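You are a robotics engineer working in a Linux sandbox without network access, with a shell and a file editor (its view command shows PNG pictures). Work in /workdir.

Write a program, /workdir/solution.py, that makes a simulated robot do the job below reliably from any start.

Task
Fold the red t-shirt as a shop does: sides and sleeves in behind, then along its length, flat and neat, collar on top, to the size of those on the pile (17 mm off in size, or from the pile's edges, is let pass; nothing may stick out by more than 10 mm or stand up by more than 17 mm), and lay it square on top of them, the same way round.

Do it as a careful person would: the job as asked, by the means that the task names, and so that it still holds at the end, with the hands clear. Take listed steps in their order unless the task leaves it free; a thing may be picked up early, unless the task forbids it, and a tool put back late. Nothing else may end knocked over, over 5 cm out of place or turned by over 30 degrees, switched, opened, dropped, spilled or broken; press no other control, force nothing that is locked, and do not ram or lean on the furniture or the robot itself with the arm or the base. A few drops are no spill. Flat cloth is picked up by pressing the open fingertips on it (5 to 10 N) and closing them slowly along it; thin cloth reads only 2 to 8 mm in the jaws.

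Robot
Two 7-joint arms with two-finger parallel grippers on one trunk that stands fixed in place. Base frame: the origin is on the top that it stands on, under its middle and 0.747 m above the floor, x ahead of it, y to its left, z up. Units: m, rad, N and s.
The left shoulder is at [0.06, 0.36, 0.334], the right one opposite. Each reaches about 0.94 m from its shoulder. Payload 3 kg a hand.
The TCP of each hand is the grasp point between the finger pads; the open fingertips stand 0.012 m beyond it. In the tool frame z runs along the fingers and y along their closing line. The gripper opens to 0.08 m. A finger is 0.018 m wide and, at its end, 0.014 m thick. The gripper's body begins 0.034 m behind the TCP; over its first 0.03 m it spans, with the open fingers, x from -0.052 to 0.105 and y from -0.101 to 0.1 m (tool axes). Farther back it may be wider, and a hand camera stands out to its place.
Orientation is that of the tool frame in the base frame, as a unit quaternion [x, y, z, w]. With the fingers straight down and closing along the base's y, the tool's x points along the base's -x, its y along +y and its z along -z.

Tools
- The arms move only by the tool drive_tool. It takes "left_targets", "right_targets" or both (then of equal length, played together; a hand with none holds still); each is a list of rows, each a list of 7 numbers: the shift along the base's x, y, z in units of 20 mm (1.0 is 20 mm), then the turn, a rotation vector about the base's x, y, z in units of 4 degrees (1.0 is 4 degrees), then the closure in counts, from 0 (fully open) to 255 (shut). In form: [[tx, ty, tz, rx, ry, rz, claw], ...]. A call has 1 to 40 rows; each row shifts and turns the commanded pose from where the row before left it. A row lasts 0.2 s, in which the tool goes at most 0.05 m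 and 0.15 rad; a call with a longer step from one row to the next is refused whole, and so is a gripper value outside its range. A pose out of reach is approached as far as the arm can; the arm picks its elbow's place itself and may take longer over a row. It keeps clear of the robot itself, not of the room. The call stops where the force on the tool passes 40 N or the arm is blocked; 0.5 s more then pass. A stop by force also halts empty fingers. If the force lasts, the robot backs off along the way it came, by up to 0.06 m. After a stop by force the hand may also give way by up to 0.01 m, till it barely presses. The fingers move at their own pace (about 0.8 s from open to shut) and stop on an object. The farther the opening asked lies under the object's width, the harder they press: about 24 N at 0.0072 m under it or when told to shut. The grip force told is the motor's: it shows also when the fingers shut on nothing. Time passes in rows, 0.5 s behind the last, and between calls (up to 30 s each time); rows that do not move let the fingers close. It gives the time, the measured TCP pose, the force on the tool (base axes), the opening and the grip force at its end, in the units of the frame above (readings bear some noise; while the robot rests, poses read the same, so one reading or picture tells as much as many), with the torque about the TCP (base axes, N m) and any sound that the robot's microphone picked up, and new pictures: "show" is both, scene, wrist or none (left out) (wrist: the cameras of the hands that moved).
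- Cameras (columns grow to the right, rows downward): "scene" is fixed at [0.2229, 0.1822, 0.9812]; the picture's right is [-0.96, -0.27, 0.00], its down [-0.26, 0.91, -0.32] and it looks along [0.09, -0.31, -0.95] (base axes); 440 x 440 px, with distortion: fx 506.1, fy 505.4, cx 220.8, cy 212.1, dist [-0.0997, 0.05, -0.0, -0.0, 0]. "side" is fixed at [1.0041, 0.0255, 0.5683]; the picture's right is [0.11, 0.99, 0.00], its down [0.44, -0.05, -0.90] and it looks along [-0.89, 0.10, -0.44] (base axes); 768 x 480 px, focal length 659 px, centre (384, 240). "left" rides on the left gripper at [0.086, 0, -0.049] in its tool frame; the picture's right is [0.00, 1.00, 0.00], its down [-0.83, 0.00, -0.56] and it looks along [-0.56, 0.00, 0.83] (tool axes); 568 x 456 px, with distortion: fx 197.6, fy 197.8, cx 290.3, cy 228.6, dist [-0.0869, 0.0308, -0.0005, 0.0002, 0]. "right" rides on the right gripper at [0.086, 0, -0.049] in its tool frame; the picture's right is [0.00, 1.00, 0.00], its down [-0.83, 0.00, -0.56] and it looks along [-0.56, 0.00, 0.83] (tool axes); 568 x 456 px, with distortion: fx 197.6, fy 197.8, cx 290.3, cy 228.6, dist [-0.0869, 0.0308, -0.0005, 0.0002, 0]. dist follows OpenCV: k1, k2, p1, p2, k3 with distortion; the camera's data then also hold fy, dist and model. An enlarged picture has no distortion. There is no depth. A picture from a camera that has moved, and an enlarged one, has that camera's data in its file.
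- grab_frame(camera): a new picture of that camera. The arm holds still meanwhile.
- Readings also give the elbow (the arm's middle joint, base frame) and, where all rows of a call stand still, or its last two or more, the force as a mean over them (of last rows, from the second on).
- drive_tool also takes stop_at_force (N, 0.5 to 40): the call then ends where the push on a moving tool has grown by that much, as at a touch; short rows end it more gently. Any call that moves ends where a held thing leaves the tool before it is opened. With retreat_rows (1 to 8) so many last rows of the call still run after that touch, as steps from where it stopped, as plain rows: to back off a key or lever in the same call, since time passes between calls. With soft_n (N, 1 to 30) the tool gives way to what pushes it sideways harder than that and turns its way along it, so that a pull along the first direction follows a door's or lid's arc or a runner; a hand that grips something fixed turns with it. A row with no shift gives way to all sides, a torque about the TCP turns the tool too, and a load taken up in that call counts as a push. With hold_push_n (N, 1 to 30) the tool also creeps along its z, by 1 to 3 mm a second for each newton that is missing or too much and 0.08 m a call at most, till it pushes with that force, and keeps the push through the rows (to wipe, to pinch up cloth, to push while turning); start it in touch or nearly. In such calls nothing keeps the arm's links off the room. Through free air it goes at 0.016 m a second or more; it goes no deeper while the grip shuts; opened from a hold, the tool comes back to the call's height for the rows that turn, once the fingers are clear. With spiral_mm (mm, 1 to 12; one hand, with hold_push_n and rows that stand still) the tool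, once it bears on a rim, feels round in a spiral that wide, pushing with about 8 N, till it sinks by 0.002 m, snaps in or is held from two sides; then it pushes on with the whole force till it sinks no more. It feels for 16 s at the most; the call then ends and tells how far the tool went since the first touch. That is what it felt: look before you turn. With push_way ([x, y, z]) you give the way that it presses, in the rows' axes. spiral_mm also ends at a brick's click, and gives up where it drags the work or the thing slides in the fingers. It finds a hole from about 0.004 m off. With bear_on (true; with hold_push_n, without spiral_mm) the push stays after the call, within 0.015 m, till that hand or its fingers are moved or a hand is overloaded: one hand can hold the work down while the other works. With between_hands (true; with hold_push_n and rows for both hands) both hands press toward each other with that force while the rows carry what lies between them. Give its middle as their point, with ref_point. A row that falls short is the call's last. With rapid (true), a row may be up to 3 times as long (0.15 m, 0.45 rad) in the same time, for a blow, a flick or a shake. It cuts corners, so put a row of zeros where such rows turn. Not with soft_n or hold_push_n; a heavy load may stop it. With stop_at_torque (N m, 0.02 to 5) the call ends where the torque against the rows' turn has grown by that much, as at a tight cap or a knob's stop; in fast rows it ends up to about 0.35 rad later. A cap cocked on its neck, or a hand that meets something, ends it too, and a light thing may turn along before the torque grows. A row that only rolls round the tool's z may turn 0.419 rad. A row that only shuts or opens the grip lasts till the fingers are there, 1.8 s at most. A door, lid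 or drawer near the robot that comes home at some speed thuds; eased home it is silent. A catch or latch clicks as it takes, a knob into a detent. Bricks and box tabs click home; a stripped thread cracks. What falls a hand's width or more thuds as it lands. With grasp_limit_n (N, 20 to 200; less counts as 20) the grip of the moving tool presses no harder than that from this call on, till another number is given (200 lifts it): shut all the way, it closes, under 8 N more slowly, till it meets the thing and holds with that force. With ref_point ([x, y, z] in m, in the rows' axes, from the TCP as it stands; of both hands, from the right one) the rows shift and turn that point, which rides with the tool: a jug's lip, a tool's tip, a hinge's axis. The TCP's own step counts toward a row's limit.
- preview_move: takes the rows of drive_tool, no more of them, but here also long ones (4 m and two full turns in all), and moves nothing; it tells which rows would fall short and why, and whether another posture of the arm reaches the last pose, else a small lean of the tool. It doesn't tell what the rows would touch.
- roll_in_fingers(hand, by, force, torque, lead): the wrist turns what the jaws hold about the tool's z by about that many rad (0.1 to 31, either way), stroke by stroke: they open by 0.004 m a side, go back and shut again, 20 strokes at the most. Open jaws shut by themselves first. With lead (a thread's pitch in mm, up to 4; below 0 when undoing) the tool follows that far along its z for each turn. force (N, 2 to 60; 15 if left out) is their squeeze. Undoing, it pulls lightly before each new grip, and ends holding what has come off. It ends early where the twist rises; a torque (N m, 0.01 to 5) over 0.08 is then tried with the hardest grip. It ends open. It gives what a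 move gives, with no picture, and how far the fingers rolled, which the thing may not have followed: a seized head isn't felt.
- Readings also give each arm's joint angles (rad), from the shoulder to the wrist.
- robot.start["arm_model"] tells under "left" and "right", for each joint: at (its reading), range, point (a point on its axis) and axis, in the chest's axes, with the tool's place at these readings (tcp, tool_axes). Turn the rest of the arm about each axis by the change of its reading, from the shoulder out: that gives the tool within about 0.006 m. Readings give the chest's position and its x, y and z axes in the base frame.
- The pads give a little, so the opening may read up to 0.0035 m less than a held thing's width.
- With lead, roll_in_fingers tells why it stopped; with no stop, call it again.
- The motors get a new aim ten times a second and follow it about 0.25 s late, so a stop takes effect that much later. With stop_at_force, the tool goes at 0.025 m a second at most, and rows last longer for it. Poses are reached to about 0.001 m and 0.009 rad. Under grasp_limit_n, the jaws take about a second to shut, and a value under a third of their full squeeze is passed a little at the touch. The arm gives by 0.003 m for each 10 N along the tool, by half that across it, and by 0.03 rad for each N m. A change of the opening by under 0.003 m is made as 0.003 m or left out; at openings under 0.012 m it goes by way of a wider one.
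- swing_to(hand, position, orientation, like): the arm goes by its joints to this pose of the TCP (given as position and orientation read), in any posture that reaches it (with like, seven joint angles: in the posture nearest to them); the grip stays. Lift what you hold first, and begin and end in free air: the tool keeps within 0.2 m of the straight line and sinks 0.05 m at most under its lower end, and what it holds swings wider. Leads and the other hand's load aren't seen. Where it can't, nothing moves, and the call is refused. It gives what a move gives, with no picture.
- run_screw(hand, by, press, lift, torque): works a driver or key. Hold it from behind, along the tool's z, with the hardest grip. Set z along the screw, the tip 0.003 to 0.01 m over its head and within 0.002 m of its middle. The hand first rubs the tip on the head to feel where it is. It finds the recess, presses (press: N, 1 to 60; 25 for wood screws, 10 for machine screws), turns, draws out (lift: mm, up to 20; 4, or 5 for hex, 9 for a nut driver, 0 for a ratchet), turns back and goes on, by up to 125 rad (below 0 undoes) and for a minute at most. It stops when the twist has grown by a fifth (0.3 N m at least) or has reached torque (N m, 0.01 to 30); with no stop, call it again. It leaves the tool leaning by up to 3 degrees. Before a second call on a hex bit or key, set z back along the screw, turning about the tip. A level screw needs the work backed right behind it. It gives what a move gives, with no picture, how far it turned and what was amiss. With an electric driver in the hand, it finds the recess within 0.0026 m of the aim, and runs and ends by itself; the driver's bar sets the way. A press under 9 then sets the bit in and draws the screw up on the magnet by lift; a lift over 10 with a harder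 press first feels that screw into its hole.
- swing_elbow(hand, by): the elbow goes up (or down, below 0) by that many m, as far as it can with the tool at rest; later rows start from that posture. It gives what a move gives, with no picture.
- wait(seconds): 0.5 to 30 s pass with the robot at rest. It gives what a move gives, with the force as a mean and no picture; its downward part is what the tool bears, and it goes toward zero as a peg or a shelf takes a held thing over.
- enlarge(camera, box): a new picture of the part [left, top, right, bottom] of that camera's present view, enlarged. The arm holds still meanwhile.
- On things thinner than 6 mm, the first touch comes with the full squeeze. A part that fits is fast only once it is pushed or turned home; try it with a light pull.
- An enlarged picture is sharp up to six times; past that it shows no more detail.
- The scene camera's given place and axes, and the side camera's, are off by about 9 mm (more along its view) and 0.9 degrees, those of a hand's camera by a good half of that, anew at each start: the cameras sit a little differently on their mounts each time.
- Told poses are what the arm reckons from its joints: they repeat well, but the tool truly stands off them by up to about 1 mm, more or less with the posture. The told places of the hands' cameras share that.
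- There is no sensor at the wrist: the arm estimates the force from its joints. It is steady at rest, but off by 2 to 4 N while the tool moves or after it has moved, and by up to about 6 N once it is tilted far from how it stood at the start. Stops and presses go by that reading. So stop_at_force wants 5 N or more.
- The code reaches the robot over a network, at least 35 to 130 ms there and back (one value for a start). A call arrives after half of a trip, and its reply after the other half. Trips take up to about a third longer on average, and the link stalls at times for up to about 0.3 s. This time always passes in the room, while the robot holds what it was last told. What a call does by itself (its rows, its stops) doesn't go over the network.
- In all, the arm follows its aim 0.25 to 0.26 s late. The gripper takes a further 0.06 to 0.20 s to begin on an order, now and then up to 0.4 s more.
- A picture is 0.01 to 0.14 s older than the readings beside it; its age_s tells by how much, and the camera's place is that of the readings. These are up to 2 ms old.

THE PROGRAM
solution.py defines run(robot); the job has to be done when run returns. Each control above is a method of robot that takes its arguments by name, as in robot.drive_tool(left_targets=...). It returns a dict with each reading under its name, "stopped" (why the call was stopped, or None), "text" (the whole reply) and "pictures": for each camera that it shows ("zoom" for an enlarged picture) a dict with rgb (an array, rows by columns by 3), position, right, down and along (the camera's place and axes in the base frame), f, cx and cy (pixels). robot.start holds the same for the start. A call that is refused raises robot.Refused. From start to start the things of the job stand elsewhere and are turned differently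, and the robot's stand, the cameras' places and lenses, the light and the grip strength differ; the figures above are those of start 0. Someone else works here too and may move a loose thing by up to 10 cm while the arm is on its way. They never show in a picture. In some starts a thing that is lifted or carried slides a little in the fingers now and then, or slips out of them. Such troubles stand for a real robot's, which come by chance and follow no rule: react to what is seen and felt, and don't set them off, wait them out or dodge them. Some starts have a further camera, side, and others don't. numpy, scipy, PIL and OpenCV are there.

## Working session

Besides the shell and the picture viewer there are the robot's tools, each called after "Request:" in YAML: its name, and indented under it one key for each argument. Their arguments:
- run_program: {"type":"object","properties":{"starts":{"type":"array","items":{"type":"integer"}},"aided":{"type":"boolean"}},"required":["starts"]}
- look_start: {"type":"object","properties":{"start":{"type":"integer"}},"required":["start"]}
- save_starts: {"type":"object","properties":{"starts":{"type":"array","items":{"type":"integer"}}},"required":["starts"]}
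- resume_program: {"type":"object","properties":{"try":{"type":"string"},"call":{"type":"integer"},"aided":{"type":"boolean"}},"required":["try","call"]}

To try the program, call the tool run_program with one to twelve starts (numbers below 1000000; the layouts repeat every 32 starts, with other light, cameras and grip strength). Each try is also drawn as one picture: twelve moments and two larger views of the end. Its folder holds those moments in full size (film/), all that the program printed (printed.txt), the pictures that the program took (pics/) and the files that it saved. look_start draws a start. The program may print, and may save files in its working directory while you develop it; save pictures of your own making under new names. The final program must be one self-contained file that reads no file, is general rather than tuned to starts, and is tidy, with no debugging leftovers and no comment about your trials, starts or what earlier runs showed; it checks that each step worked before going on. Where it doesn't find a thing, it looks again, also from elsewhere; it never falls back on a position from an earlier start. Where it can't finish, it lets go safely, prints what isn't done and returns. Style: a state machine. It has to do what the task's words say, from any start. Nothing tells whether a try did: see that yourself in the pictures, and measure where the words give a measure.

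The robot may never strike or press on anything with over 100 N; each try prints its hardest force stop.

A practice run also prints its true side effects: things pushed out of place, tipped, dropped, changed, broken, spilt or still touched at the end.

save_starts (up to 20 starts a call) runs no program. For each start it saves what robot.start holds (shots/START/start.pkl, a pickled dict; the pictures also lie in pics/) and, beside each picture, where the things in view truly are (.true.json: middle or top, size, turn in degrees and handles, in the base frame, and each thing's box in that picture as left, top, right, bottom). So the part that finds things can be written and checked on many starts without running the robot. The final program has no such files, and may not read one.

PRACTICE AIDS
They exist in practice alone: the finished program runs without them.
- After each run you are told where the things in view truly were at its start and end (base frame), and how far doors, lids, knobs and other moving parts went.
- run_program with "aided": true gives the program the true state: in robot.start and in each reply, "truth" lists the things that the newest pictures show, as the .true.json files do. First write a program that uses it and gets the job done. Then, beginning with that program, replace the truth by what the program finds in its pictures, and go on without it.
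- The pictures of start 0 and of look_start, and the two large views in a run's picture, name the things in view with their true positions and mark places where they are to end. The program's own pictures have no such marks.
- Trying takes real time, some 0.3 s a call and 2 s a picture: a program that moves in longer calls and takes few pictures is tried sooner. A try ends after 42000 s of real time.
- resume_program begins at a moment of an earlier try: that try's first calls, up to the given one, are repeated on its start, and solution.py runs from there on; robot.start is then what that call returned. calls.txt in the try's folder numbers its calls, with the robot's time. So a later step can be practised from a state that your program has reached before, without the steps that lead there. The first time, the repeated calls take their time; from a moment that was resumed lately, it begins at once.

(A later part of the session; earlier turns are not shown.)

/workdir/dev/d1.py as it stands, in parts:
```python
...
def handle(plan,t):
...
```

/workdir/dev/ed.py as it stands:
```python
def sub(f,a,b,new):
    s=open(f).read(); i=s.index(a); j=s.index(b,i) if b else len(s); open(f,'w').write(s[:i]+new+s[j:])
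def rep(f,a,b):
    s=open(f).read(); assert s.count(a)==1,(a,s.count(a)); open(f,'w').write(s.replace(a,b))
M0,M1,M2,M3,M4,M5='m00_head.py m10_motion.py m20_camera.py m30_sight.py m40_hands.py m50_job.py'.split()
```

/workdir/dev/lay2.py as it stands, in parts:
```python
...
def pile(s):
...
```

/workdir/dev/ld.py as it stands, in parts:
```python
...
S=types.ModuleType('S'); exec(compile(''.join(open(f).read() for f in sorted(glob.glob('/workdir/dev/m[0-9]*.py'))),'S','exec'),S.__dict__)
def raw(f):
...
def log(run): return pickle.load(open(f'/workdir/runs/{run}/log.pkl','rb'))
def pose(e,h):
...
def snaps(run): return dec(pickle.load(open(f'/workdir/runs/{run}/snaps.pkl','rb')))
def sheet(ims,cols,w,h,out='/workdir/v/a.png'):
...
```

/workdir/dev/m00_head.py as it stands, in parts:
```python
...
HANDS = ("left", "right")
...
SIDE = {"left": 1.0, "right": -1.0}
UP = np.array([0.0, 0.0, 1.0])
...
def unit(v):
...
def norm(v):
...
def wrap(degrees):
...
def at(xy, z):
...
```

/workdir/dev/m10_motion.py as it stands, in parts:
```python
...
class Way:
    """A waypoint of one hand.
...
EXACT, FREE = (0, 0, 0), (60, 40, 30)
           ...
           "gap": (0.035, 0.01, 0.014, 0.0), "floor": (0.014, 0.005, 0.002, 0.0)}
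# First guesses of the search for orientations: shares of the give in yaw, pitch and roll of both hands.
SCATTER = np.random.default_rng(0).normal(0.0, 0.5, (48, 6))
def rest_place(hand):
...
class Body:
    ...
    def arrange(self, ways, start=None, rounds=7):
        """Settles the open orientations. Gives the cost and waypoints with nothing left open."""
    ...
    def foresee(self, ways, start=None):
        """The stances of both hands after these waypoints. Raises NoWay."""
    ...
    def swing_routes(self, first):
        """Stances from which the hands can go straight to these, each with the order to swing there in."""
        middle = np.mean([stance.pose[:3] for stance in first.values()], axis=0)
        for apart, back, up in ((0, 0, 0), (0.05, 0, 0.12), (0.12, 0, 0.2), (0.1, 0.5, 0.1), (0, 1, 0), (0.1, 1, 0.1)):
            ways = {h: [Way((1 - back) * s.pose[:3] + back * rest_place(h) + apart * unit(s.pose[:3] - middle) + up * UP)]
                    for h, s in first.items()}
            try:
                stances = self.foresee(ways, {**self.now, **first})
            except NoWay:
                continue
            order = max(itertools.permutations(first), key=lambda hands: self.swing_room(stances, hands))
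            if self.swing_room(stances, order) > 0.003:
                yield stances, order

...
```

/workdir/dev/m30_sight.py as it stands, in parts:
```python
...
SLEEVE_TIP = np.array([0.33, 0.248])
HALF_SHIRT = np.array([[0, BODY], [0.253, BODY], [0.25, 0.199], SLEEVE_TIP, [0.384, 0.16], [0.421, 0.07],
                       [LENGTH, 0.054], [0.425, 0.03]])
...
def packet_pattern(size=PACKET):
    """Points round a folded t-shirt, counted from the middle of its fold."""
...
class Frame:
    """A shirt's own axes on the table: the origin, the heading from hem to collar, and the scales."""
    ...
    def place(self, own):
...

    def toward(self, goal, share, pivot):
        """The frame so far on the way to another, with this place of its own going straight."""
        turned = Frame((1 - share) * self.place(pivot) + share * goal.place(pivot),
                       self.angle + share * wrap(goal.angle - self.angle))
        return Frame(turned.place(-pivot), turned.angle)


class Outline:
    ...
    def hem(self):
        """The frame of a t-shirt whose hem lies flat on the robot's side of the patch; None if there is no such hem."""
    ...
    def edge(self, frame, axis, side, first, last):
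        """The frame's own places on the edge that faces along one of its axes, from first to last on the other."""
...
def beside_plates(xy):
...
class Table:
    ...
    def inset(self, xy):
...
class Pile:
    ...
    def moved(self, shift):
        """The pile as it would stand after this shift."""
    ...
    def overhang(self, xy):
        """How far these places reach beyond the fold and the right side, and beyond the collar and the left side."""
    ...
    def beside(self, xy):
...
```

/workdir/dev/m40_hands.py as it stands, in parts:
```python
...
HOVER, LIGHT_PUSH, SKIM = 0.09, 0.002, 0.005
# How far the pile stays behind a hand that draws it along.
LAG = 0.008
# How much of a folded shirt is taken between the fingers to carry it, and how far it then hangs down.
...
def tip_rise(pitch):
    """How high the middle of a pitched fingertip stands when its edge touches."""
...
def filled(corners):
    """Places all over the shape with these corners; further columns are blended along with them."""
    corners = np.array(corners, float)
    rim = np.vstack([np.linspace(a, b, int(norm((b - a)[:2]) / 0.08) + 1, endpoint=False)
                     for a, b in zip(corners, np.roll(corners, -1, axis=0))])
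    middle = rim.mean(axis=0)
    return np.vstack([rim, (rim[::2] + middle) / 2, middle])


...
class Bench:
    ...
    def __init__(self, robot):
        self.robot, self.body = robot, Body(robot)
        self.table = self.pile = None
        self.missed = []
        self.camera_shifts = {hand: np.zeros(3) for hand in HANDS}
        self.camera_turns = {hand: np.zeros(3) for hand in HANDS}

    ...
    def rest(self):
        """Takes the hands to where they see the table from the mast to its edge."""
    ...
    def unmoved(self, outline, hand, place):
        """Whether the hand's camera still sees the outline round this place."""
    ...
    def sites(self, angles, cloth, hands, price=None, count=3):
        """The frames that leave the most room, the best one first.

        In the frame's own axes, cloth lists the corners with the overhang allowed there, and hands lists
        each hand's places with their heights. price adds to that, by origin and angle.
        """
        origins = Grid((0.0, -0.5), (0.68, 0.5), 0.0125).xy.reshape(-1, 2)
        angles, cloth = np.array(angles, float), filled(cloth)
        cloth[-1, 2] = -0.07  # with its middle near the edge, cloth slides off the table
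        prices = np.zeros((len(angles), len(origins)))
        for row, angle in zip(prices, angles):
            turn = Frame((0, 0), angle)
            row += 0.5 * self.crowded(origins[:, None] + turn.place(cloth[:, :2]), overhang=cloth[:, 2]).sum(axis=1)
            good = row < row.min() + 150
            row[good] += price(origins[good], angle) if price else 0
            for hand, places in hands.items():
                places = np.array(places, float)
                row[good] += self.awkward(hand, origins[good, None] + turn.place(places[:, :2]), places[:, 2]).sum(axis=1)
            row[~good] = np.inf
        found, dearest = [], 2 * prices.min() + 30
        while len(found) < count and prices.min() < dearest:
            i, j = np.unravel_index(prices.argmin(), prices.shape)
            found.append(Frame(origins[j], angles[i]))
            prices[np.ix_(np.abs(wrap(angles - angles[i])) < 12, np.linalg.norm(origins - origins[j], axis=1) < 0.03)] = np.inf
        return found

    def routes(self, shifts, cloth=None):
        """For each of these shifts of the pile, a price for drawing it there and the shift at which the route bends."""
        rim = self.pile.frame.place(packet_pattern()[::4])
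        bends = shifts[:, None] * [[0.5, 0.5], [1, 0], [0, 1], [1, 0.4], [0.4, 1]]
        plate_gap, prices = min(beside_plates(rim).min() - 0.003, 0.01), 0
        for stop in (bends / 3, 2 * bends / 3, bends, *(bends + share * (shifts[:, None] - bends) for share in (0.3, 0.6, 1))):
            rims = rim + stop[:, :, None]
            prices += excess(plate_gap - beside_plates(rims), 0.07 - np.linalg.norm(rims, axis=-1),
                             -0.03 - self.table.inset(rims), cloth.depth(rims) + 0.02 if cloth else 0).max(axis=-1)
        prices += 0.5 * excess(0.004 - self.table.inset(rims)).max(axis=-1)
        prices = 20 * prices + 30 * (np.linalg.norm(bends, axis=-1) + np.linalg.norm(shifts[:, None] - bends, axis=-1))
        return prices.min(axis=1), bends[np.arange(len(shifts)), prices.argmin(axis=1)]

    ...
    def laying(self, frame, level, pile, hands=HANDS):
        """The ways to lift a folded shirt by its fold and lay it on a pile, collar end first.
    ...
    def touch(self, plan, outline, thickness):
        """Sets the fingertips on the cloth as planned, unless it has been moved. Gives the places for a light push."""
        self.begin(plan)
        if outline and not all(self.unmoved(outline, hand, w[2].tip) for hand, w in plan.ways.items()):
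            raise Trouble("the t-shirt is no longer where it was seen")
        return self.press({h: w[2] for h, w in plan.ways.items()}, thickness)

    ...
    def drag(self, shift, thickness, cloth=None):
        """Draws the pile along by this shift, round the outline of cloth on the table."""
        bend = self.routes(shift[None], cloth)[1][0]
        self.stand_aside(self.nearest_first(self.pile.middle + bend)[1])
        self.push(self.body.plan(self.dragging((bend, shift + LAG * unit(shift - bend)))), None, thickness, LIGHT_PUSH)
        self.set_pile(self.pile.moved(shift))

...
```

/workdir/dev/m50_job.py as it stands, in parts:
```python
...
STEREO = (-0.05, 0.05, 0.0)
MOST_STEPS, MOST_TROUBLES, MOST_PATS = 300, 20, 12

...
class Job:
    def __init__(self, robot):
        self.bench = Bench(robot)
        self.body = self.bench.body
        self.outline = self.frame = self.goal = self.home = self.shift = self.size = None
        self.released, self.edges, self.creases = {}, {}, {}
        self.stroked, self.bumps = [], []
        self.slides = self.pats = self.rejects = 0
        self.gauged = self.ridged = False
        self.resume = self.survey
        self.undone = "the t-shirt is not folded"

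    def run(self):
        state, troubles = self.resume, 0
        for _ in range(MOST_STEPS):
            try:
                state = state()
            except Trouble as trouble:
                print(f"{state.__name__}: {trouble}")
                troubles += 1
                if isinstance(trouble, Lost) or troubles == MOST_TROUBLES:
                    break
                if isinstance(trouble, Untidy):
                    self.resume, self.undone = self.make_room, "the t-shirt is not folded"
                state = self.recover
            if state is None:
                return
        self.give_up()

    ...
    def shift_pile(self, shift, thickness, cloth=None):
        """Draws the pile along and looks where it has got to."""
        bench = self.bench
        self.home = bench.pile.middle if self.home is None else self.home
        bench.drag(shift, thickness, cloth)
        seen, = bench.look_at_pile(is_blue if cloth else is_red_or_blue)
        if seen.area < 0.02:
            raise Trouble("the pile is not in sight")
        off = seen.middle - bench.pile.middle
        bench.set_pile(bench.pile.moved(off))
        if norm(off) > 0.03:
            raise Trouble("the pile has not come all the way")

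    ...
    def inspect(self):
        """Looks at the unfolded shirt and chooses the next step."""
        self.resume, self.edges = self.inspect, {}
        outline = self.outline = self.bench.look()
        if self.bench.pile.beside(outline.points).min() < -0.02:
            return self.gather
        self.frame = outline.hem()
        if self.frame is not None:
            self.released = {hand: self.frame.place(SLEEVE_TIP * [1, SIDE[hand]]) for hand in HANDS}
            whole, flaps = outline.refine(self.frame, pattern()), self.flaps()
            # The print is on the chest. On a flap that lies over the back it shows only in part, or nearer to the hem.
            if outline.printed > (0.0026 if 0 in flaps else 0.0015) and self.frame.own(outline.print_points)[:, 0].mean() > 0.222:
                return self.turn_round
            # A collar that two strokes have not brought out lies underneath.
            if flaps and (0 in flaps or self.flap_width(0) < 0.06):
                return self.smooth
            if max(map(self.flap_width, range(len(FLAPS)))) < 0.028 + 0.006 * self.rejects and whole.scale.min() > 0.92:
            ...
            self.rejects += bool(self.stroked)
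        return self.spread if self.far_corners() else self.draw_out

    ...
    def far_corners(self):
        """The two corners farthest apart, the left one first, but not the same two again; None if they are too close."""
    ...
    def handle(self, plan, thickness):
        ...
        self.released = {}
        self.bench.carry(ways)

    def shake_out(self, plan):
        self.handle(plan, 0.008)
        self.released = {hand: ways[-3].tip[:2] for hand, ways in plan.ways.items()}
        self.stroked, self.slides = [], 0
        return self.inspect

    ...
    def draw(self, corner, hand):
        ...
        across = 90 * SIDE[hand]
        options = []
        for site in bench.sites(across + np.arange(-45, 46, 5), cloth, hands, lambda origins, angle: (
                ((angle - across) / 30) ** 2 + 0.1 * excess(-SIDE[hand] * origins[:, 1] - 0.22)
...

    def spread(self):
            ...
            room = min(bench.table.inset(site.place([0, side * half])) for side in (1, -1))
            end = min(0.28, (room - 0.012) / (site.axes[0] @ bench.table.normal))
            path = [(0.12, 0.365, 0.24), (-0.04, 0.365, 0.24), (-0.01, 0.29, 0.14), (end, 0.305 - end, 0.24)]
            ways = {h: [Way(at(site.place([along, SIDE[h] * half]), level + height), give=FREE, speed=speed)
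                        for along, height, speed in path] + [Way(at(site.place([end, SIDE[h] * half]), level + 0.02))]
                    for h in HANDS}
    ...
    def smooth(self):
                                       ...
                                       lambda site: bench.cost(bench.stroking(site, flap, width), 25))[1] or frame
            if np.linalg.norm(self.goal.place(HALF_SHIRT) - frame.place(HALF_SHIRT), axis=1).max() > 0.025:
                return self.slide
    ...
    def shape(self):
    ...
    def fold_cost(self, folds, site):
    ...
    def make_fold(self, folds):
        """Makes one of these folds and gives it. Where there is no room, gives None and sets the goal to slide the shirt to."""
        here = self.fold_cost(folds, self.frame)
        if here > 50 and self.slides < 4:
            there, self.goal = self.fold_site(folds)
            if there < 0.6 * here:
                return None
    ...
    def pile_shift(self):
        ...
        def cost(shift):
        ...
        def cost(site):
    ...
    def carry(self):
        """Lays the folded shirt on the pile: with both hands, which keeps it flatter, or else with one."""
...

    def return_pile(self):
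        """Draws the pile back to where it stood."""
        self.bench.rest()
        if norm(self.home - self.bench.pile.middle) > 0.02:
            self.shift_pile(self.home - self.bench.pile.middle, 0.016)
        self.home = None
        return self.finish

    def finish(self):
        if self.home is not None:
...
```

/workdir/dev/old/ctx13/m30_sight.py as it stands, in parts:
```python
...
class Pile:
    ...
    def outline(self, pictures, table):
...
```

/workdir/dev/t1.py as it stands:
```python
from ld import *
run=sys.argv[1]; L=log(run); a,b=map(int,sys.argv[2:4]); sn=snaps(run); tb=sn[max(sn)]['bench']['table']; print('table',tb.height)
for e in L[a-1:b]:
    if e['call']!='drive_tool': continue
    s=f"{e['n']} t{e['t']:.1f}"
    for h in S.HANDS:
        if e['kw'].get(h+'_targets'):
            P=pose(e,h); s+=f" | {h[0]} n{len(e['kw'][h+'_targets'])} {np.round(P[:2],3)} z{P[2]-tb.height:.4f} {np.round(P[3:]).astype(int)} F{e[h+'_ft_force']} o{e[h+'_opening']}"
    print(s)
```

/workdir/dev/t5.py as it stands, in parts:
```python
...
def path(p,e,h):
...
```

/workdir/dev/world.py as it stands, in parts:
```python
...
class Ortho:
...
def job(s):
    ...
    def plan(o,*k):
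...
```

```bash
cd /workdir/dev; cat > e_.py <<'E'
from ed import *
rep(M1,'''        for apart, back, up in ((0, 0, 0), (0.05, 0, 0.12), (0.12, 0, 0.2), (0.1, 0.5, 0.1), (0, 1, 0), (0.1, 1, 0.1)):
            ways = {h: [Way((1 - back) * s.pose[:3] + back * rest_place(h) + apart * unit(s.pose[:3] - middle) + up * UP)]
                    for h, s in first.items()}
            try:
                stances = self.foresee(ways, {**self.now, **first})
''','''        start = {**self.now, **first}
        for give, (apart, back, up) in itertools.product((None, FREE), DETOURS):
            ways = {h: [Way((1 - back) * s.pose[:3] + back * rest_place(h) + apart * unit(s.pose[:3] - middle) + up * UP, give=give)]
                    for h, s in first.items()}
            try:
                stances = self.foresee(self.arrange(ways, start)[1], start)
''')
rep(M1,'''# First guesses of the search''','''# Where a swing may end short of its goal: how much farther apart, what share of the way back to rest, and how much higher.
DETOURS = ((0, 0, 0), (0.05, 0, 0.12), (0.12, 0, 0.2), (0.1, 0.5, 0.1), (0, 1, 0), (0.1, 1, 0.1))
# First guesses of the search''')
rep(M4,'''        if outline and not all(self.unmoved(outline, hand, w[2].tip) for hand, w in plan.ways.items()):
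            raise''','''        # A tall heap looks different from close by, so the second look is trusted.
        self.doubt = bool(outline) and not self.doubt and not all(self.unmoved(outline, h, w[2].tip) for h, w in plan.ways.items())
        if self.doubt:
            raise''')
rep(M4,"        self.missed = []\n","        self.missed, self.doubt = [], False\n")
rep(M5,'''        self.slides = self.pats = self.rejects = 0
''','''        self.slides = self.pats = self.rejects = self.stuck = 0
        self.shakes = []
''')
rep(M5,'''                troubles += 1
                if isinstance(trouble, Lost) or troubles == MOST_TROUBLES:
                    break
                if isinstance(trouble, Untidy):
                    self.resume, self.undone = self.make_room, "the t-shirt is not folded"
''','''                troubles, self.stuck = troubles + 1, self.stuck + 1
                if isinstance(trouble, Lost) or troubles == MOST_TROUBLES:
                    break
                if isinstance(trouble, Untidy) or self.stuck > 5 and self.resume in (self.check_folds, self.locate_pile):
                    self.resume, self.undone = self.make_room, "the t-shirt is not folded"
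                    self.draws, self.stuck = 2, 0
''')
rep(M5,"        self.shakes = []\n","        self.draws, self.spreads = 1, 0\n")
rep(M5,'''            self.released = {hand: self.frame.place(SLEEVE_TIP * [1, SIDE[hand]]) for hand in HANDS}
''','''            self.released = {hand: self.frame.place(SLEEVE_TIP * [1, SIDE[hand]]) for hand in HANDS}
            self.spreads = 0
''')
rep(M5,'''        if self.bench.pile.beside(outline.points).min() < -0.02:
            return self.gather
        self.frame = outline.hem()
''','''        if self.bench.pile.beside(outline.points).min() < -0.02 or self.stuck > 5:
            return self.gather
        if self.draws or self.stuck > 2:
            return self.draw_out
        self.frame = outline.hem()
''')
rep(M5,"        return self.spread if self.far_corners() else self.draw_out","        return self.spread if self.spreads < 2 and self.far_corners() else self.draw_out")
rep(M5,'''        self.bench.carry(ways)

    def shake_out(self, plan):
        self.handle(plan, 0.008)
''','''        self.bench.carry(ways)
        self.stuck = 0

    def shake_out(self, plan):
        self.handle(plan, 0.008)
        self.draws, self.spreads = max(self.draws - 1, 0), self.spreads + 1 if len(plan.ways) == 2 else 0
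''')
rep(M5,'''            end = min(0.28, (room - 0.012) / (site.axes[0] @ bench.table.normal))
''','''            end = min(0.28, (room - margin) / (site.axes[0] @ bench.table.normal))
''')
rep(M5,'''        options = []
        for site in bench.sites(range(-30, 31, 5)''','''        # The first time, the shirt hangs doubled from a diagonal, and would slide off if that were laid at the table's edge.
        margin, options = 0.012 if self.spreads else 0.05, []
        for site in bench.sites(range(-30, 31, 5)''')
rep(M5,'''(end, 0.305 - end, 0.24)]
''','''(end, 0.305 - end, 0.24)]
            last = end - 0.3 * (0.28 - end)
''')
rep(M5,"[Way(at(site.place([end, SIDE[h] * half]), level + 0.02))]","[Way(at(site.place([last, SIDE[h] * half]), level + 0.02))]")
rep(M5,'''        here = self.fold_cost(folds, self.frame)
        if here > 50''','''        here = self.fold_cost(folds, self.frame)
        if here == math.inf and self.slides and self.frame.offset(self.goal, self.shape()) < 0.005:
            here, self.frame = self.fold_cost(folds, self.goal), self.goal
        if here > 50''')
rep(M5,"            if np.linalg.norm(self.goal.place(HALF_SHIRT) - frame.place(HALF_SHIRT), axis=1).max() > 0.025:","            if frame.offset(self.goal, HALF_SHIRT) > 0.025:")
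rep(M3,'''    def toward(self, goal''','''    def offset(self, other, own):
        """How far these places of its own lie at most from where another frame has them."""
        return np.linalg.norm(self.place(own) - other.place(own), axis=1).max()

    def toward(self, goal''')
rep(M4,'''        cloth[-1, 2] = -0.07  # with its middle near the edge, cloth slides off the table
''','''        cloth[-4:, 2] = -0.07  # with its middle near the edge, cloth slides off the table
''')
rep(M4,'''    """Places all over the shape with these corners; further columns are blended along with them."""''','''    """Places all over the shape with these corners, and last its middle four times; further columns are blended along."""''')
rep(M4,"(rim[::2] + middle) / 2, middle])","(rim[::2] + middle) / 2, [middle] * 4])")
rep(M5,"300, 20, 12","300, 30, 12")
E
python3 e_.py; cat ld.py; cat > t20.py <<'E'
from world import *
for s in map(int,sys.argv[1:]):
    j=job(s); b=j.bench
    if s==4: b.pile.frame=S.Frame(b.pile.frame.place([.22,0]),b.pile.frame.angle-180)
    t=time.process_time(); sh=j.pile_shift(); st=b.pile.moved(sh); rim=b.pile.frame.place(S.packet_pattern()); pr,bend=b.routes(sh[None])
    print(s,'pile',b.pile.middle.round(2),round(S.wrap(b.pile.frame.angle)),'plate',S.beside_plates(rim).min().round(3),'inset',b.table.inset(rim).min().round(3),'shift',sh,'bend',bend[0].round(2),'price',pr.round(),'->plate',S.beside_plates(rim+sh).min().round(3),'inset',b.table.inset(rim+sh).min().round(3),'cost',round(min(999,b.cost(b.laying(st.frame,st.top+.05,st),pile=st))),f'{time.process_time()-t:.0f}s',flush=True)
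E
export OMP_NUM_THREADS=1 OPENBLAS_NUM_THREADS=1; (python3 t20.py $(seq 0 2 31) > /tmp/w/b0.txt 2>&1 & python3 t20.py $(seq 1 2 31) > /tmp/w/b1.txt 2>&1; wait); sort -n /tmp/w/b0.txt /tmp/w/b1.txt
```

```text
"""loads the program's modules and saved pictures"""
import glob,types,pickle,cv2,numpy as np,sys,os
from scipy.spatial.transform import Rotation
S=types.ModuleType('S'); exec(compile(''.join(open(f).read() for f in sorted(glob.glob('/workdir/dev/m[0-9]*.py'))),'S','exec'),S.__dict__)
def raw(f):
    d=pickle.load(open(f,'rb')); d['rgb']=cv2.imdecode(d['jpg'],1)[:,:,::-1]; return d
def pic(f): return S.Picture(raw(f))
def log(run): return pickle.load(open(f'/workdir/runs/{run}/log.pkl','rb'))
def pose(e,h):
    R=Rotation.from_quat(e[h+'_orientation']).as_matrix(); y,p,r=Rotation.from_matrix(R@S.FINGERS_DOWN).as_euler('ZYX',degrees=True)
    return np.r_[np.array(e[h+'_position'])+0.012*R[:,2],y,p,-r]
def dec(o):
    if isinstance(o,tuple) and len(o)==3 and isinstance(o[0],str) and o[0]=='@':
        x=object.__new__(getattr(S,o[1])); x.__dict__.update(dec(o[2])); return x
    if isinstance(o,dict): return {k:dec(v) for k,v in o.items()}
    return o
def snaps(run): return dec(pickle.load(open(f'/workdir/runs/{run}/snaps.pkl','rb')))
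def sheet(ims,cols,w,h,out='/workdir/v/a.png'):
    rows=(len(ims)+cols-1)//cols; o=np.zeros((rows*h,cols*w,3),np.uint8)
    for i,im in enumerate(ims):
        im,txt=im if isinstance(im,tuple) else (im,'')
        s=min(w/im.shape[1],h/im.shape[0]); im=cv2.resize(np.ascontiguousarray(im),(int(im.shape[1]*s),int(im.shape[0]*s)),interpolation=cv2.INTER_AREA)
        for k,t in enumerate(txt.split('\n')): cv2.putText(im,t,(3,13+14*k),0,0.42,(0,0,0),3); cv2.putText(im,t,(3,13+14*k),0,0.42,(255,255,0),1)
        o[i//cols*h:i//cols*h+im.shape[0],i%cols*w:i%cols*w+im.shape[1]]=im
    cv2.imwrite(out,o[:,:,::-1])
S.Table.leeway=0.05
0 pile [0.28 0.48] 161 plate 0.005 inset 0.132 shift [0. 0.] bend [0. 0.] price [0.] ->plate 0.005 inset 0.132 cost 11 3s
1 pile [0.21 0.57] 173 plate 0.024 inset 0.153 shift [ 0.16 -0.28] bend [ 0.16 -0.11] price [11.] ->plate 0.098 inset 0.01 cost 1 5s
2 pile [0.41 0.42] 164 plate 0.123 inset 0.054 shift [0. 0.] bend [0. 0.] price [0.] ->plate 0.123 inset 0.054 cost 1 3s
3 pile [0.34 0.4 ] 153 plate 0.053 inset 0.056 shift [0. 0.] bend [0. 0.] price [0.] ->plate 0.053 inset 0.056 cost 5 2s
4 pile [ 0.34 -0.42] 8 plate 0.059 inset 0.328 shift [0.06 0.1 ] bend [0.03 0.05] price [3.] ->plate 0.12 inset 0.248 cost 5 4s
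5 pile [ 0.18 -0.15] 16 plate -0.004 inset 0.343 shift [0.2  0.08] bend [0.1  0.04] price [6.] ->plate 0.164 inset 0.151 cost 11 15s
6 pile [0.3  0.25] -163 plate 0.019 inset 0.054 shift [0. 0.] bend [0. 0.] price [0.] ->plate 0.019 inset 0.054 cost 24 6s
7 pile [ 0.37 -0.53] -14 plate 0.105 inset 0.317 shift [0.1  0.34] bend [0.05 0.17] price [11.] ->plate 0.178 inset 0.161 cost 8 12s
8 pile [0.22 0.57] 154 plate 0.035 inset 0.19 shift [ 0.18 -0.22] bend [ 0.18 -0.09] price [10.] ->plate 0.122 inset 0.004 cost 1 5s
9 pile [0.2  0.58] 174 plate 0.037 inset 0.185 shift [ 0.16 -0.3 ] bend [ 0.16 -0.  ] price [14.] ->plate 0.092 inset 0.011 cost 2 5s
10 pile [0.31 0.54] 173 plate 0.045 inset 0.142 shift [ 0.08 -0.22] bend [ 0.04 -0.11] price [7.] ->plate 0.109 inset 0.023 cost 1 5s
11 pile [0.19 0.59] -166 plate 0.018 inset 0.174 shift [ 0.12 -0.32] bend [ 0.12 -0.  ] price [13.] ->plate 0.033 inset 0.003 cost 19 10s
12 pile [ 0.37 -0.53] -16 plate 0.108 inset 0.338 shift [0.1  0.34] bend [0.05 0.17] price [11.] ->plate 0.177 inset 0.155 cost 8 18s
13 pile [0.28 0.46] 157 plate -0.005 inset 0.055 shift [0. 0.] bend [0. 0.] price [0.] ->plate -0.005 inset 0.055 cost 14 4s
14 pile [0.32 0.48] 130 plate 0.048 inset 0.207 shift [0. 0.] bend [0. 0.] price [0.] ->plate 0.048 inset 0.207 cost 13 2s
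15 pile [0.19 0.54] 153 plate -0.003 inset 0.211 shift [ 0.1  -0.38] bend [ 0.1 -0. ] price [14.] ->plate 0.055 inset 0.027 cost 3 4s
16 pile [0.31 0.45] -175 plate 0.046 inset 0.097 shift [0. 0.] bend [0. 0.] price [0.] ->plate 0.046 inset 0.097 cost 9 2s
17 pile [0.41 0.49] 121 plate 0.142 inset 0.11 shift [-0.02 -0.2 ] bend [-0.01 -0.1 ] price [6.] ->plate 0.11 inset 0.02 cost 2 6s
18 pile [ 0.24 -0.13] 42 plate 0.037 inset 0.354 shift [0.08 0.04] bend [0.04 0.02] price [3.] ->plate 0.123 inset 0.268 cost 6 6s
19 pile [ 0.21 -0.52] 34 plate -0.006 inset 0.446 shift [0.18 0.16] bend [0.09 0.08] price [8.] ->plate 0.09 inset 0.232 cost 4 5s
20 pile [ 0.3  -0.47] -18 plate 0.021 inset 0.349 shift [0.16 0.28] bend [0.08 0.14] price [10.] ->plate 0.166 inset 0.154 cost 12 16s
21 pile [ 0.17 -0.61] 8 plate 0.056 inset 0.498 shift [0.22 0.28] bend [0.22 0.11] price [12.] ->plate 0.11 inset 0.236 cost 6 3s
22 pile [0.29 0.5 ] 157 plate 0.014 inset 0.137 shift [0. 0.] bend [0. 0.] price [0.] ->plate 0.014 inset 0.137 cost 8 2s
23 pile [0.36 0.55] -178 plate 0.096 inset 0.056 shift [ 0.02 -0.22] bend [ 0.01 -0.11] price [7.] ->plate 0.106 inset 0.023 cost 1 3s
24 pile [0.29 0.44] 150 plate 0.002 inset 0.114 shift [0. 0.] bend [0. 0.] price [0.] ->plate 0.002 inset 0.114 cost 13 2s
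25 pile [0.3  0.39] -164 plate 0.018 inset 0.089 shift [0. 0.] bend [0. 0.] price [0.] ->plate 0.018 inset 0.089 cost 15 3s
26 pile [ 0.23 -0.58] 31 plate 0.047 inset 0.418 shift [0.18 0.24] bend [0.09 0.12] price [9.] ->plate 0.108 inset 0.189 cost 14 2s
27 pile [0.3  0.27] -167 plate 0.01 inset 0.039 shift [0. 0.] bend [0. 0.] price [0.] ->plate 0.01 inset 0.039 cost 24 5s
28 pile [0.38 0.37] 143 plate 0.1 inset 0.042 shift [0. 0.] bend [0. 0.] price [0.] ->plate 0.1 inset 0.042 cost 1 2s
29 pile [ 0.27 -0.24] 26 plate 0.004 inset 0.342 shift [0.1  0.04] bend [0.05 0.02] price [3.] ->plate 0.111 inset 0.237 cost 6 5s
30 pile [0.38 0.4 ] 160 plate 0.102 inset 0.057 shift [0. 0.] bend [0. 0.] price [0.] ->plate 0.102 inset 0.057 cost 1 2s
31 pile [0.38 0.41] 170 plate 0.098 inset 0.086 shift [0. 0.] bend [0. 0.] price [0.] ->plate 0.098 inset 0.086 cost 2 2s
```

```bash
cd /workdir/dev; grep -n "fetch_pile" -A6 ../runs/076_start267/notes.txt | cut -c1-200 | head -30; python3 - <<'E'
from ld import *
run='076_start267'; L=log(run); sn=snaps(run); last={}
for e in L:
    for t in e.get('truth') or []:
        if 'shirt' in t['name'] and 'red' not in t['name']:
            k=(tuple(np.round(t['centre'],2)),)
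            if last.get(t['name'])!=k: print(e['n'],t['name'],t['centre'],t['yaw'],t['size'])
            last[t['name']]=k
for k in sn:
    if sn[k]['state']=='fetch_pile': print(k,sn[k]['job']['shift'],sn[k]['bench']['pile'].middle)
E
```

```text
60:#233 (m229) fetch_pile t 378.8 w 1273 open 0.28 top 0.043
61-   plan 0 cost 1.0 l [0.193, 0.567][41, 30]->[0.313, 0.219, 0.057][41, 30, 0]
62:PRINT fetch_pile: the pile has not come all the way
63-#245 (m243) recover t 402.3 w 1294 open 0.28 top 0.043
64-#246 (m246) locate_pile t 403.8 w 1294 open 0.28 top 0.043
65-#250 (m248) check_packet t 408.6 w 1299 open 0.28 top 0.043
66-#255 (m251) carry t 412.4 w 1304 open 0.28 top 0.043
67-   plan 0 cost 14.9 l [0.34, -0.009][-76, -17]->[0.382, 0.442, 0.071][-101, -17, 9] r [0.363, -0.106][108, -18]->[0.371, 0.343, 0.071][91, -22, -2]
68-   press l z0.0094 y0.0010 F[2.0, 0.0, 4.9] r z0.0106 y0.0021 F[-0.2, -0.1, 9.5]
37 folded blue t-shirt [0.192, 0.569, 0.049] 102.0 [0.189, 0.229, 0.021]
37 folded yellow t-shirt [0.182, 0.572, 0.027] 104.0 [0.189, 0.229, 0.021]
37 folded green t-shirt [0.189, 0.566, 0.007] 101.0 [0.189, 0.229, 0.021]
241 folded blue t-shirt [0.311, 0.4, 0.049] 83.0 [0.189, 0.229, 0.021]
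241 folded yellow t-shirt [0.289, 0.45, 0.027] 90.0 [0.189, 0.229, 0.021]
241 folded green t-shirt [0.294, 0.448, 0.007] 88.0 [0.189, 0.229, 0.021]
382 folded blue t-shirt [0.188, 0.568, 0.045] 83.0 [0.189, 0.229, 0.021]
382 folded yellow t-shirt [0.166, 0.619, 0.027] 90.0 [0.189, 0.229, 0.021]
382 folded green t-shirt [0.171, 0.617, 0.007] 88.0 [0.189, 0.229, 0.021]
383 folded blue t-shirt [0.186, 0.568, 0.048] 83.0 [0.189, 0.229, 0.021]
383 folded yellow t-shirt [0.164, 0.618, 0.027] 90.0 [0.189, 0.229, 0.021]
229 [ 0.12 -0.34] [0.19312073 0.56747056]
```

```bash
cd /workdir/dev; ls ../runs/076_start267/p2[34]*; python3 t1.py 076_start267 233 243; python3 - <<'E'
from ld import *
run='076_start267'; ims=[]
for f in sorted(glob.glob(f'../runs/{run}/p24[4-9]*')+glob.glob(f'../runs/{run}/p25[0-3]*'))[:6]: ims.append((raw(f)['rgb'],f[-14:]))
sheet(ims,3,520,420)
E
```

```text
../runs/076_start267/p230_left.pkl
../runs/076_start267/p231_right.pkl
../runs/076_start267/p232_zoom.pkl
../runs/076_start267/p233_zoom.pkl
../runs/076_start267/p244_left.pkl
../runs/076_start267/p245_zoom.pkl
../runs/076_start267/p249_left.pkl
table -0.0031769840114805646
234 t382.4 | r n9 [ 0.31 -0.58] z0.3025 [-40  10   0] F[1.0, 0.5, 2.6] o0.0199
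235 t386.1 | l n11 [0.194 0.567] z0.1511 [41 30  0] F[0.3, 0.1, 1.6] o0.0197
236 t387.9 | l n6 [0.188 0.562] z0.0763 [41 30  0] F[-0.2, 0.5, 0.9] o0.075
237 t388.7 | l n1 [0.189 0.563] z0.0745 [41 30  0] F[0.5, 0.6, 1.9] o0.075
238 t389.5 | l n1 [0.189 0.562] z0.0718 [41 30  0] F[0.1, 0.7, 2.0] o0.075
239 t390.4 | l n1 [0.189 0.562] z0.0694 [41 30  0] F[0.2, 1.0, 3.0] o0.075
240 t391.2 | l n1 [0.189 0.562] z0.0673 [41 30  0] F[0.6, 0.4, 3.1] o0.075
241 t398.0 | l n31 [0.308 0.214] z0.0635 [41 30  0] F[-1.0, -0.1, 2.3] o0.075
242 t399.8 | l n5 [0.329 0.212] z0.1699 [42 16 -9] F[1.1, 1.0, 3.3] o0.075
243 t402.3 | l n9 [0.37  0.199] z0.3107 [-28  18   0] F[0.2, 0.0, 1.0] o0.075
```

View /workdir/v/a.png

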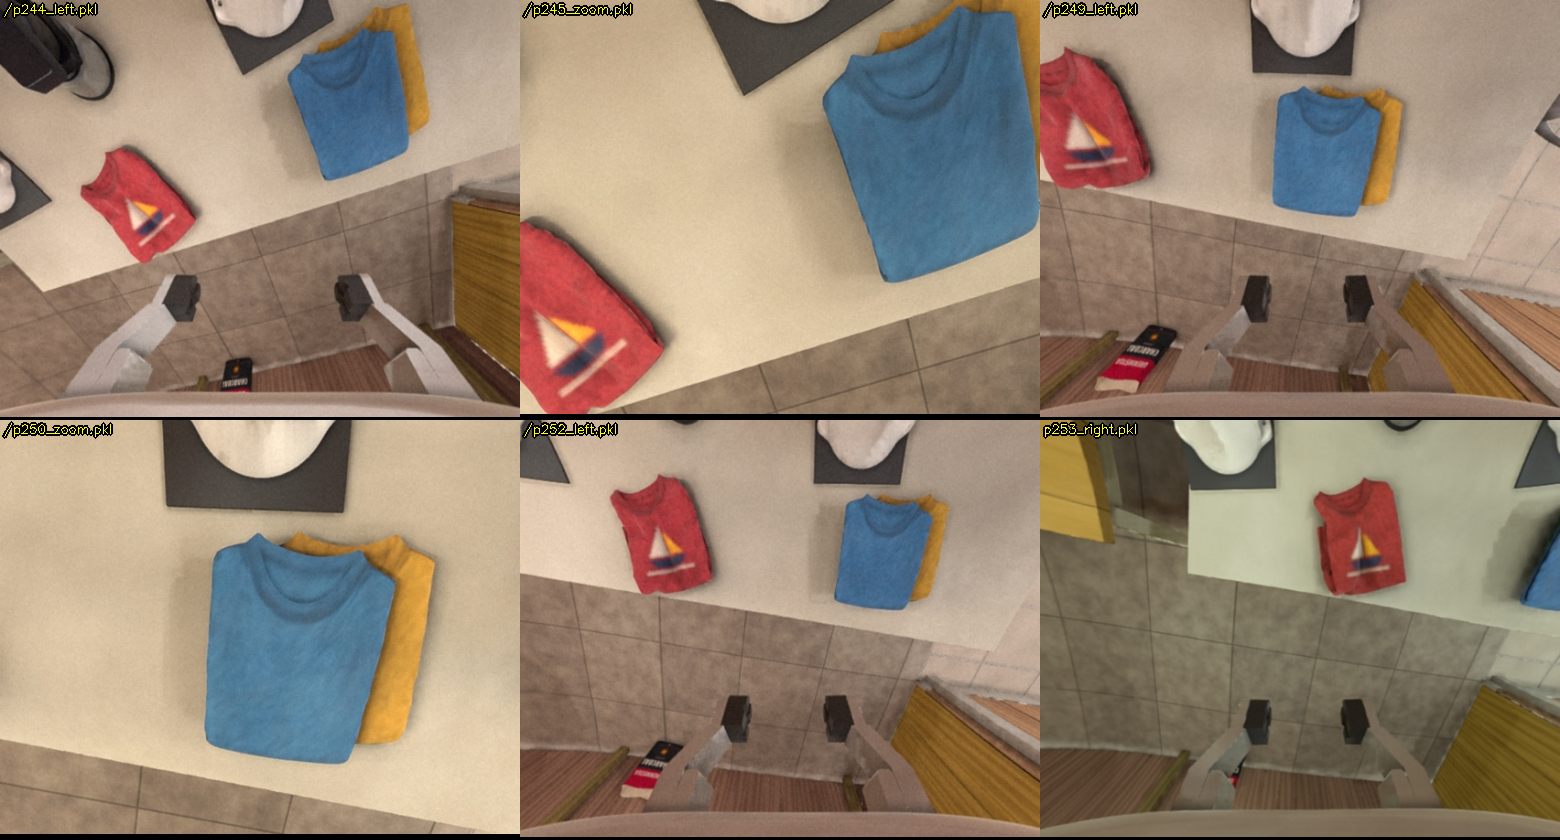

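```bash
cd /workdir/dev; cat > t21.py <<'E'
from ld import *
for d in sorted(sum([glob.glob(f'/workdir/runs/{r}_start*') for r in sys.argv[1:]],[])):
    run=os.path.basename(d)
    try: N=open(d+'/notes.txt').read().split('\n'); L=log(run)
    except Exception: continue
    st=[(int(l.split()[0][1:]),l.split()[2]) for l in N if l.startswith('#')]
    for (n,name),(m,_) in zip(st,st[1:]+[(len(L),'')]):
        if name not in('make_room','fetch_pile','return_pile'): continue
        es=[(e,h) for e in L[n:m] if e['call']=='drive_tool' for h in S.HANDS if len(e['kw'].get(h+'_targets',[]))>3 and e[h+'_position'][2]<0.11 and np.abs(np.array(e['kw'][h+'_targets'])[:,2].sum())<0.6]
        if not es: continue
        e,h=es[0]; p=L[e['n']-2]; P,Q=pose(p,h),pose(e,h); out=[]
        for c in('blue','yellow','green'):
            a=[t for x in L[:e['n']-1] for t in x.get('truth') or [] if c in t['name']]; b=[t for x in L[e['n']-1:] for t in x.get('truth') or [] if c in t['name']]
            if a and b: out.append(f"{c[0]} {np.round(1000*(np.array(b[0]['centre'])-a[-1]['centre']-(Q-P)[:3])[:2]).astype(int).tolist()} {b[0]['yaw']-a[-1]['yaw']:.0f}"+(f" dz{1000*(b[0]['centre'][2]-a[0]['centre'][2]):.0f} tip{1000*(Q[2]-S.tip_rise(Q[4])-a[0]['centre'][2]-.0105):.1f}" if c=='blue' else ''))
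        print(run[:3],run[9:],name[:4],h[0],np.round(Q[:2]-P[:2],2),f'p{Q[4]:.0f} F',p[h+'_ft_force'][2],e[h+'_ft_force'],*out)
E
python3 t21.py 05? 06? 07?
```

```text
062 101 make r [ 0.18 -0.29] p30 F 4.9 [0.4, 5.3, 9.8] b [-3, 2] 0 dz-2 tip-4.3 y [-3, 3] -1 g [-4, 3] 0
064 133 make r [ 0.21 -0.28] p30 F 2.7 [1.1, 5.0, 5.6] b [-4, -1] -1 dz-2 tip-4.3 y [-4, -1] 0 g [-5, -1] 0
073 169 fetc l [ 0.2  -0.25] p30 F 15.1 [0.0, 4.0, 8.2] b [-9, 1] 0 dz-3 tip-4.6 y [-11, 1] -1 g [-11, 1] 0
074 196 fetc r [0.06 0.11] p19 F 5.8 [-1.3, -2.4, 5.8] b [-2, -6] 0 dz-2 tip-3.8 y [-3, -7] 0 g [-4, -6] 0
074 196 retu r [-0.06 -0.11] p18 F 5.4 [3.3, 4.2, 4.6] b [12, 20] 0 dz0 tip9.3 y [12, 21] 0 g [12, 20] 0
074 200 fetc l [ 0.19 -0.21] p28 F 3.4 [-5.4, 5.9, 8.3] b [-3, 5] 0 dz-3 tip-5.5 y [-4, 5] 0 g [-4, 5] 0
074 211 fetc r [0.19 0.17] p32 F 15.8 [-3.1, -3.7, 11.5] b [-1, -1] 0 dz-3 tip-4.6 y [-1, -1] 1 g [-1, -1] 0
075 229 make r [ 0.2  -0.29] p30 F 7.0 [0.6, 1.4, 8.3] b [-2, 1] 1 dz-3 tip-5.0 y [-2, 1] 0 g [-2, 1] 0
075 230 make l [0.02 0.23] p25 F 5.7 [1.0, -5.1, 10.4] b [0, 0] 0 dz-4 tip-6.3 y [-1, -1] 0 g [0, -2] 0
076 261 make r [ 0.2  -0.29] p30 F 5.7 [0.6, 6.9, 5.6] b [-3, 1] 0 dz-3 tip-4.9 y [-3, 2] 0 g [-4, 2] 0
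076 262 make l [0.02 0.23] p24 F 2.1 [1.1, -2.7, 2.3] b [-1, -7] -2 dz-3 tip-4.4 y [-2, -10] -2 g [-2, -10] -2
076 262 retu l [-0.02 -0.23] p24 F 2.6 [1.8, 3.0, 4.1] b [1, 26] 0 dz0 tip9.9 y [1, 26] 0 g [1, 25] 0
076 267 fetc l [ 0.12 -0.35] p30 F 3.1 [-1.0, -0.1, 2.3] b [-1, 179] -19 dz0 tip-3.2 y [-13, 226] -14 g [-15, 230] -13
076 267 retu l [-0.12  0.17] p30 F 6.7 [6.9, -1.5, 13.1] b [0, 0] 0 dz-4 tip-6.4 y [0, 0] 0 g [0, 0] 0
```

```bash
cd /workdir/dev; cat > e_.py <<'E'
from ed import *
rep(M4,'''# How far the pile stays behind a hand that draws it along.
LAG = 0.008''','''# How much deeper a hand pushes into the pile to draw it along, and how far the pile stays behind.
FIRM_PUSH, LAG = 0.005, 0.004''')
rep(M4,"None, thickness, LIGHT_PUSH)","None, thickness, FIRM_PUSH)")
rep(M4,'''        plate_gap, prices = min(beside_plates(rim).min() - 0.003, 0.01), 0
''','''        prices = 0
''')
rep(M4,'''            rims = rim + stop[:, :, None]
''','''            rims = rim + stop[:, :, None]
            plate_gap = np.minimum(beside_plates(rim).min() - 0.003 + 0.2 * np.linalg.norm(stop, axis=-1, keepdims=True), 0.018)
''')
rep(M5,'''        off = seen.middle - bench.pile.middle
''','''        off = np.diff(bench.pile.overhang(seen.points), axis=0)[0] / 2 @ bench.pile.frame.axes
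''')
sub(M5,"    def return_pile(self):","    def finish",'''    def return_pile(self):
        """Draws the pile back to where it stood."""
        self.bench.rest()
        if norm(self.home - self.bench.pile.middle) > 0.02:
            self.shift_pile(self.home - self.bench.pile.middle, 0.016)
        self.home, self.pats = None, min(self.pats, MOST_PATS // 2)
        return self.check_pile

''')
E
python3 e_.py; grep -h "plan" -B1 ../runs/07[346]_start*/notes.txt | grep -A1 " carry " | grep plan | cut -c1-170; grep -n "fold_length" -A22 ../runs/076_start271/notes.txt | tail -32 | cut -c1-170
```

```text
   plan 0 cost 23.7 l [0.443, 0.038][-115, -20]->[0.353, 0.524, 0.069][-121, -21, 7] r [0.429, -0.061][79, -6]->[0.322, 0.429, 0.069][68, -19, -1]
   plan 0 cost 52.8 l [0.245, -0.037][-18, -12]->[0.437, 0.369, 0.08][-90, -20, 5] r [0.341, -0.065][-7, 38]->[0.427, 0.27, 0.08][-52, 28, -6]
   plan 0 cost 26.4 l [0.443, 0.03][-111, -21]->[0.357, 0.523, 0.067][-120, -21, 9] r [0.425, -0.068][78, -6]->[0.326, 0.428, 0.067][69, -20, -5]
   plan 0 cost 54.3 l [0.385, 0.039][2, 38]->[0.477, 0.446, 0.071][98, 27, -11] r [0.293, 0.077][-20, -18]->[0.447, 0.35, 0.071][73, -28, 0]
   plan 0 cost 55.4 l [0.405, 0.068][12, 37]->[0.329, -0.28, 0.073][101, 35, -2] r [0.306, 0.051][14, -19]->[0.344, -0.379, 0.073][106, -31, -2]
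   plan 2 cost 26.1 l [0.38, 0.03][-150, -22]->[0.491, 0.372, 0.076][-118, -20, 1] r [0.294, -0.022][33, -12]->[0.446, 0.282, 0.076][66, -20, 0]
   plan 0 cost 14.7 l [0.259, -0.015][-47, -16]->[0.314, -0.346, 0.078][-54, -17, 3] r [0.325, -0.09][134, -19]->[0.371, -0.429, 0.078][127, -26, 1]
   plan 0 cost 13.1 l [0.404, 0.079][-60, -14]->[0.375, 0.531, 0.076][-72, -22, 1] r [0.447, -0.011][116, -18]->[0.4, 0.435, 0.076][105, -27, 7]
   plan 0 cost 14.9 l [0.34, -0.009][-76, -17]->[0.382, 0.442, 0.071][-101, -17, 9] r [0.363, -0.106][108, -18]->[0.371, 0.343, 0.071][91, -22, -2]
   plan 0 cost 38.6 l [0.385, 0.053][-112, -21]->[0.404, 0.467, 0.068][-147, -28, -4] r [0.359, -0.043][73, -13]->[0.327, 0.404, 0.068][41, -3, -26]
   plan 0 cost 32.0 l [0.331, -0.107][-100, 1]->[0.246, 0.504, 0.069][-112, -20, 13]
56:#214 (m210) fold_length t 354.8 w 1291 open 0.48 top 0.037
57-#214 (m210) slide t 354.8 w 1297 open 0.48 top 0.037
58-   plan 0 cost 0.4 l [0.247, 0.13][-35, 17]->[0.384, 0.093, -0.007][-53, 17, 0] r [0.247, -0.11][56, 15]->[0.31, -0.136, -0.007][38, 15, 0]
59-#226 (m226) check_folds t 376.1 w 1370 open 0.48 top 0.032
60:#231 (m227) fold_length t 378.2 w 1373 open 0.48 top 0.032
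61-   plan 7 cost 32.9 l [0.413, 0.152][-176, -20]->[0.302, -0.211, 0.015][-168, -27, 8] r [0.289, 0.193][163, 32]->[0.176, -0.176, 0.015][119, 42, 8]
62-   press l z0.0033 y0.0008 F[-1.1, 0.2, 6.0] r z0.0039 y0.0014 F[0.4, -3.4, 4.8]
63-   shut 0.004 0.003
64-#243 (m243) locate_pile t 411.8 w 1529 open 0.22 top 0.065
65-#248 (m246) check_packet t 422.1 w 1544 open 0.22 top 0.065
66-#253 (m249) slide t 429.7 w 1608 open 0.22 top 0.065
67-   plan 8 cost 75.4 l [0.24, -0.054][-65, -18]->[0.259, -0.052, -0.007][-91, -18, 0] r [0.264, -0.174][-9, 31]->[0.228, -0.17, -0.007][-35, 31, 0]
68-#264 (m264) locate_pile t 474.9 w 1718 open 0.24 top 0.06
69-#269 (m267) check_packet t 483.1 w 1724 open 0.24 top 0.06
70-#274 (m270) slide t 487.0 w 1782 open 0.24 top 0.06
71-   plan 4 cost 60.3 l [0.186, -0.141][-27, -11]->[0.192, -0.077, -0.007][-63, -11, 0] r [0.33, -0.093][13, 31]->[0.336, -0.123, -0.007][-23, 31, 0]
72-#285 (m285) locate_pile t 532.9 w 1891 open 0.24 top 0.045
73-#290 (m288) check_packet t 540.8 w 1898 open 0.24 top 0.045
74-#295 (m291) slide t 543.9 w 1954 open 0.24 top 0.045
75-   plan 0 cost 7.6 l [0.196, -0.077][-16, -8]->[0.215, -0.037, -0.007][-40, -8, 0] r [0.34, -0.149][12, 30]->[0.317, -0.161, -0.007][-12, 30, 0]
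76-#305 (m305) locate_pile t 588.2 w 2035 open 0.24 top 0.047
77-#310 (m308) check_packet t 596.2 w 2042 open 0.24 top 0.047
78-#315 (m311) carry t 599.3 w 2050 open 0.24 top 0.047
79-   plan 0 cost 32.0 l [0.331, -0.107][-100, 1]->[0.246, 0.504, 0.069][-112, -20, 13]
80-   press l z0.0079 y0.0019 F[-0.2, 0.8, 5.5]
81-   shut 0.008
82-TEXT 325 the left upper arm leant on something, up to 5 N
```

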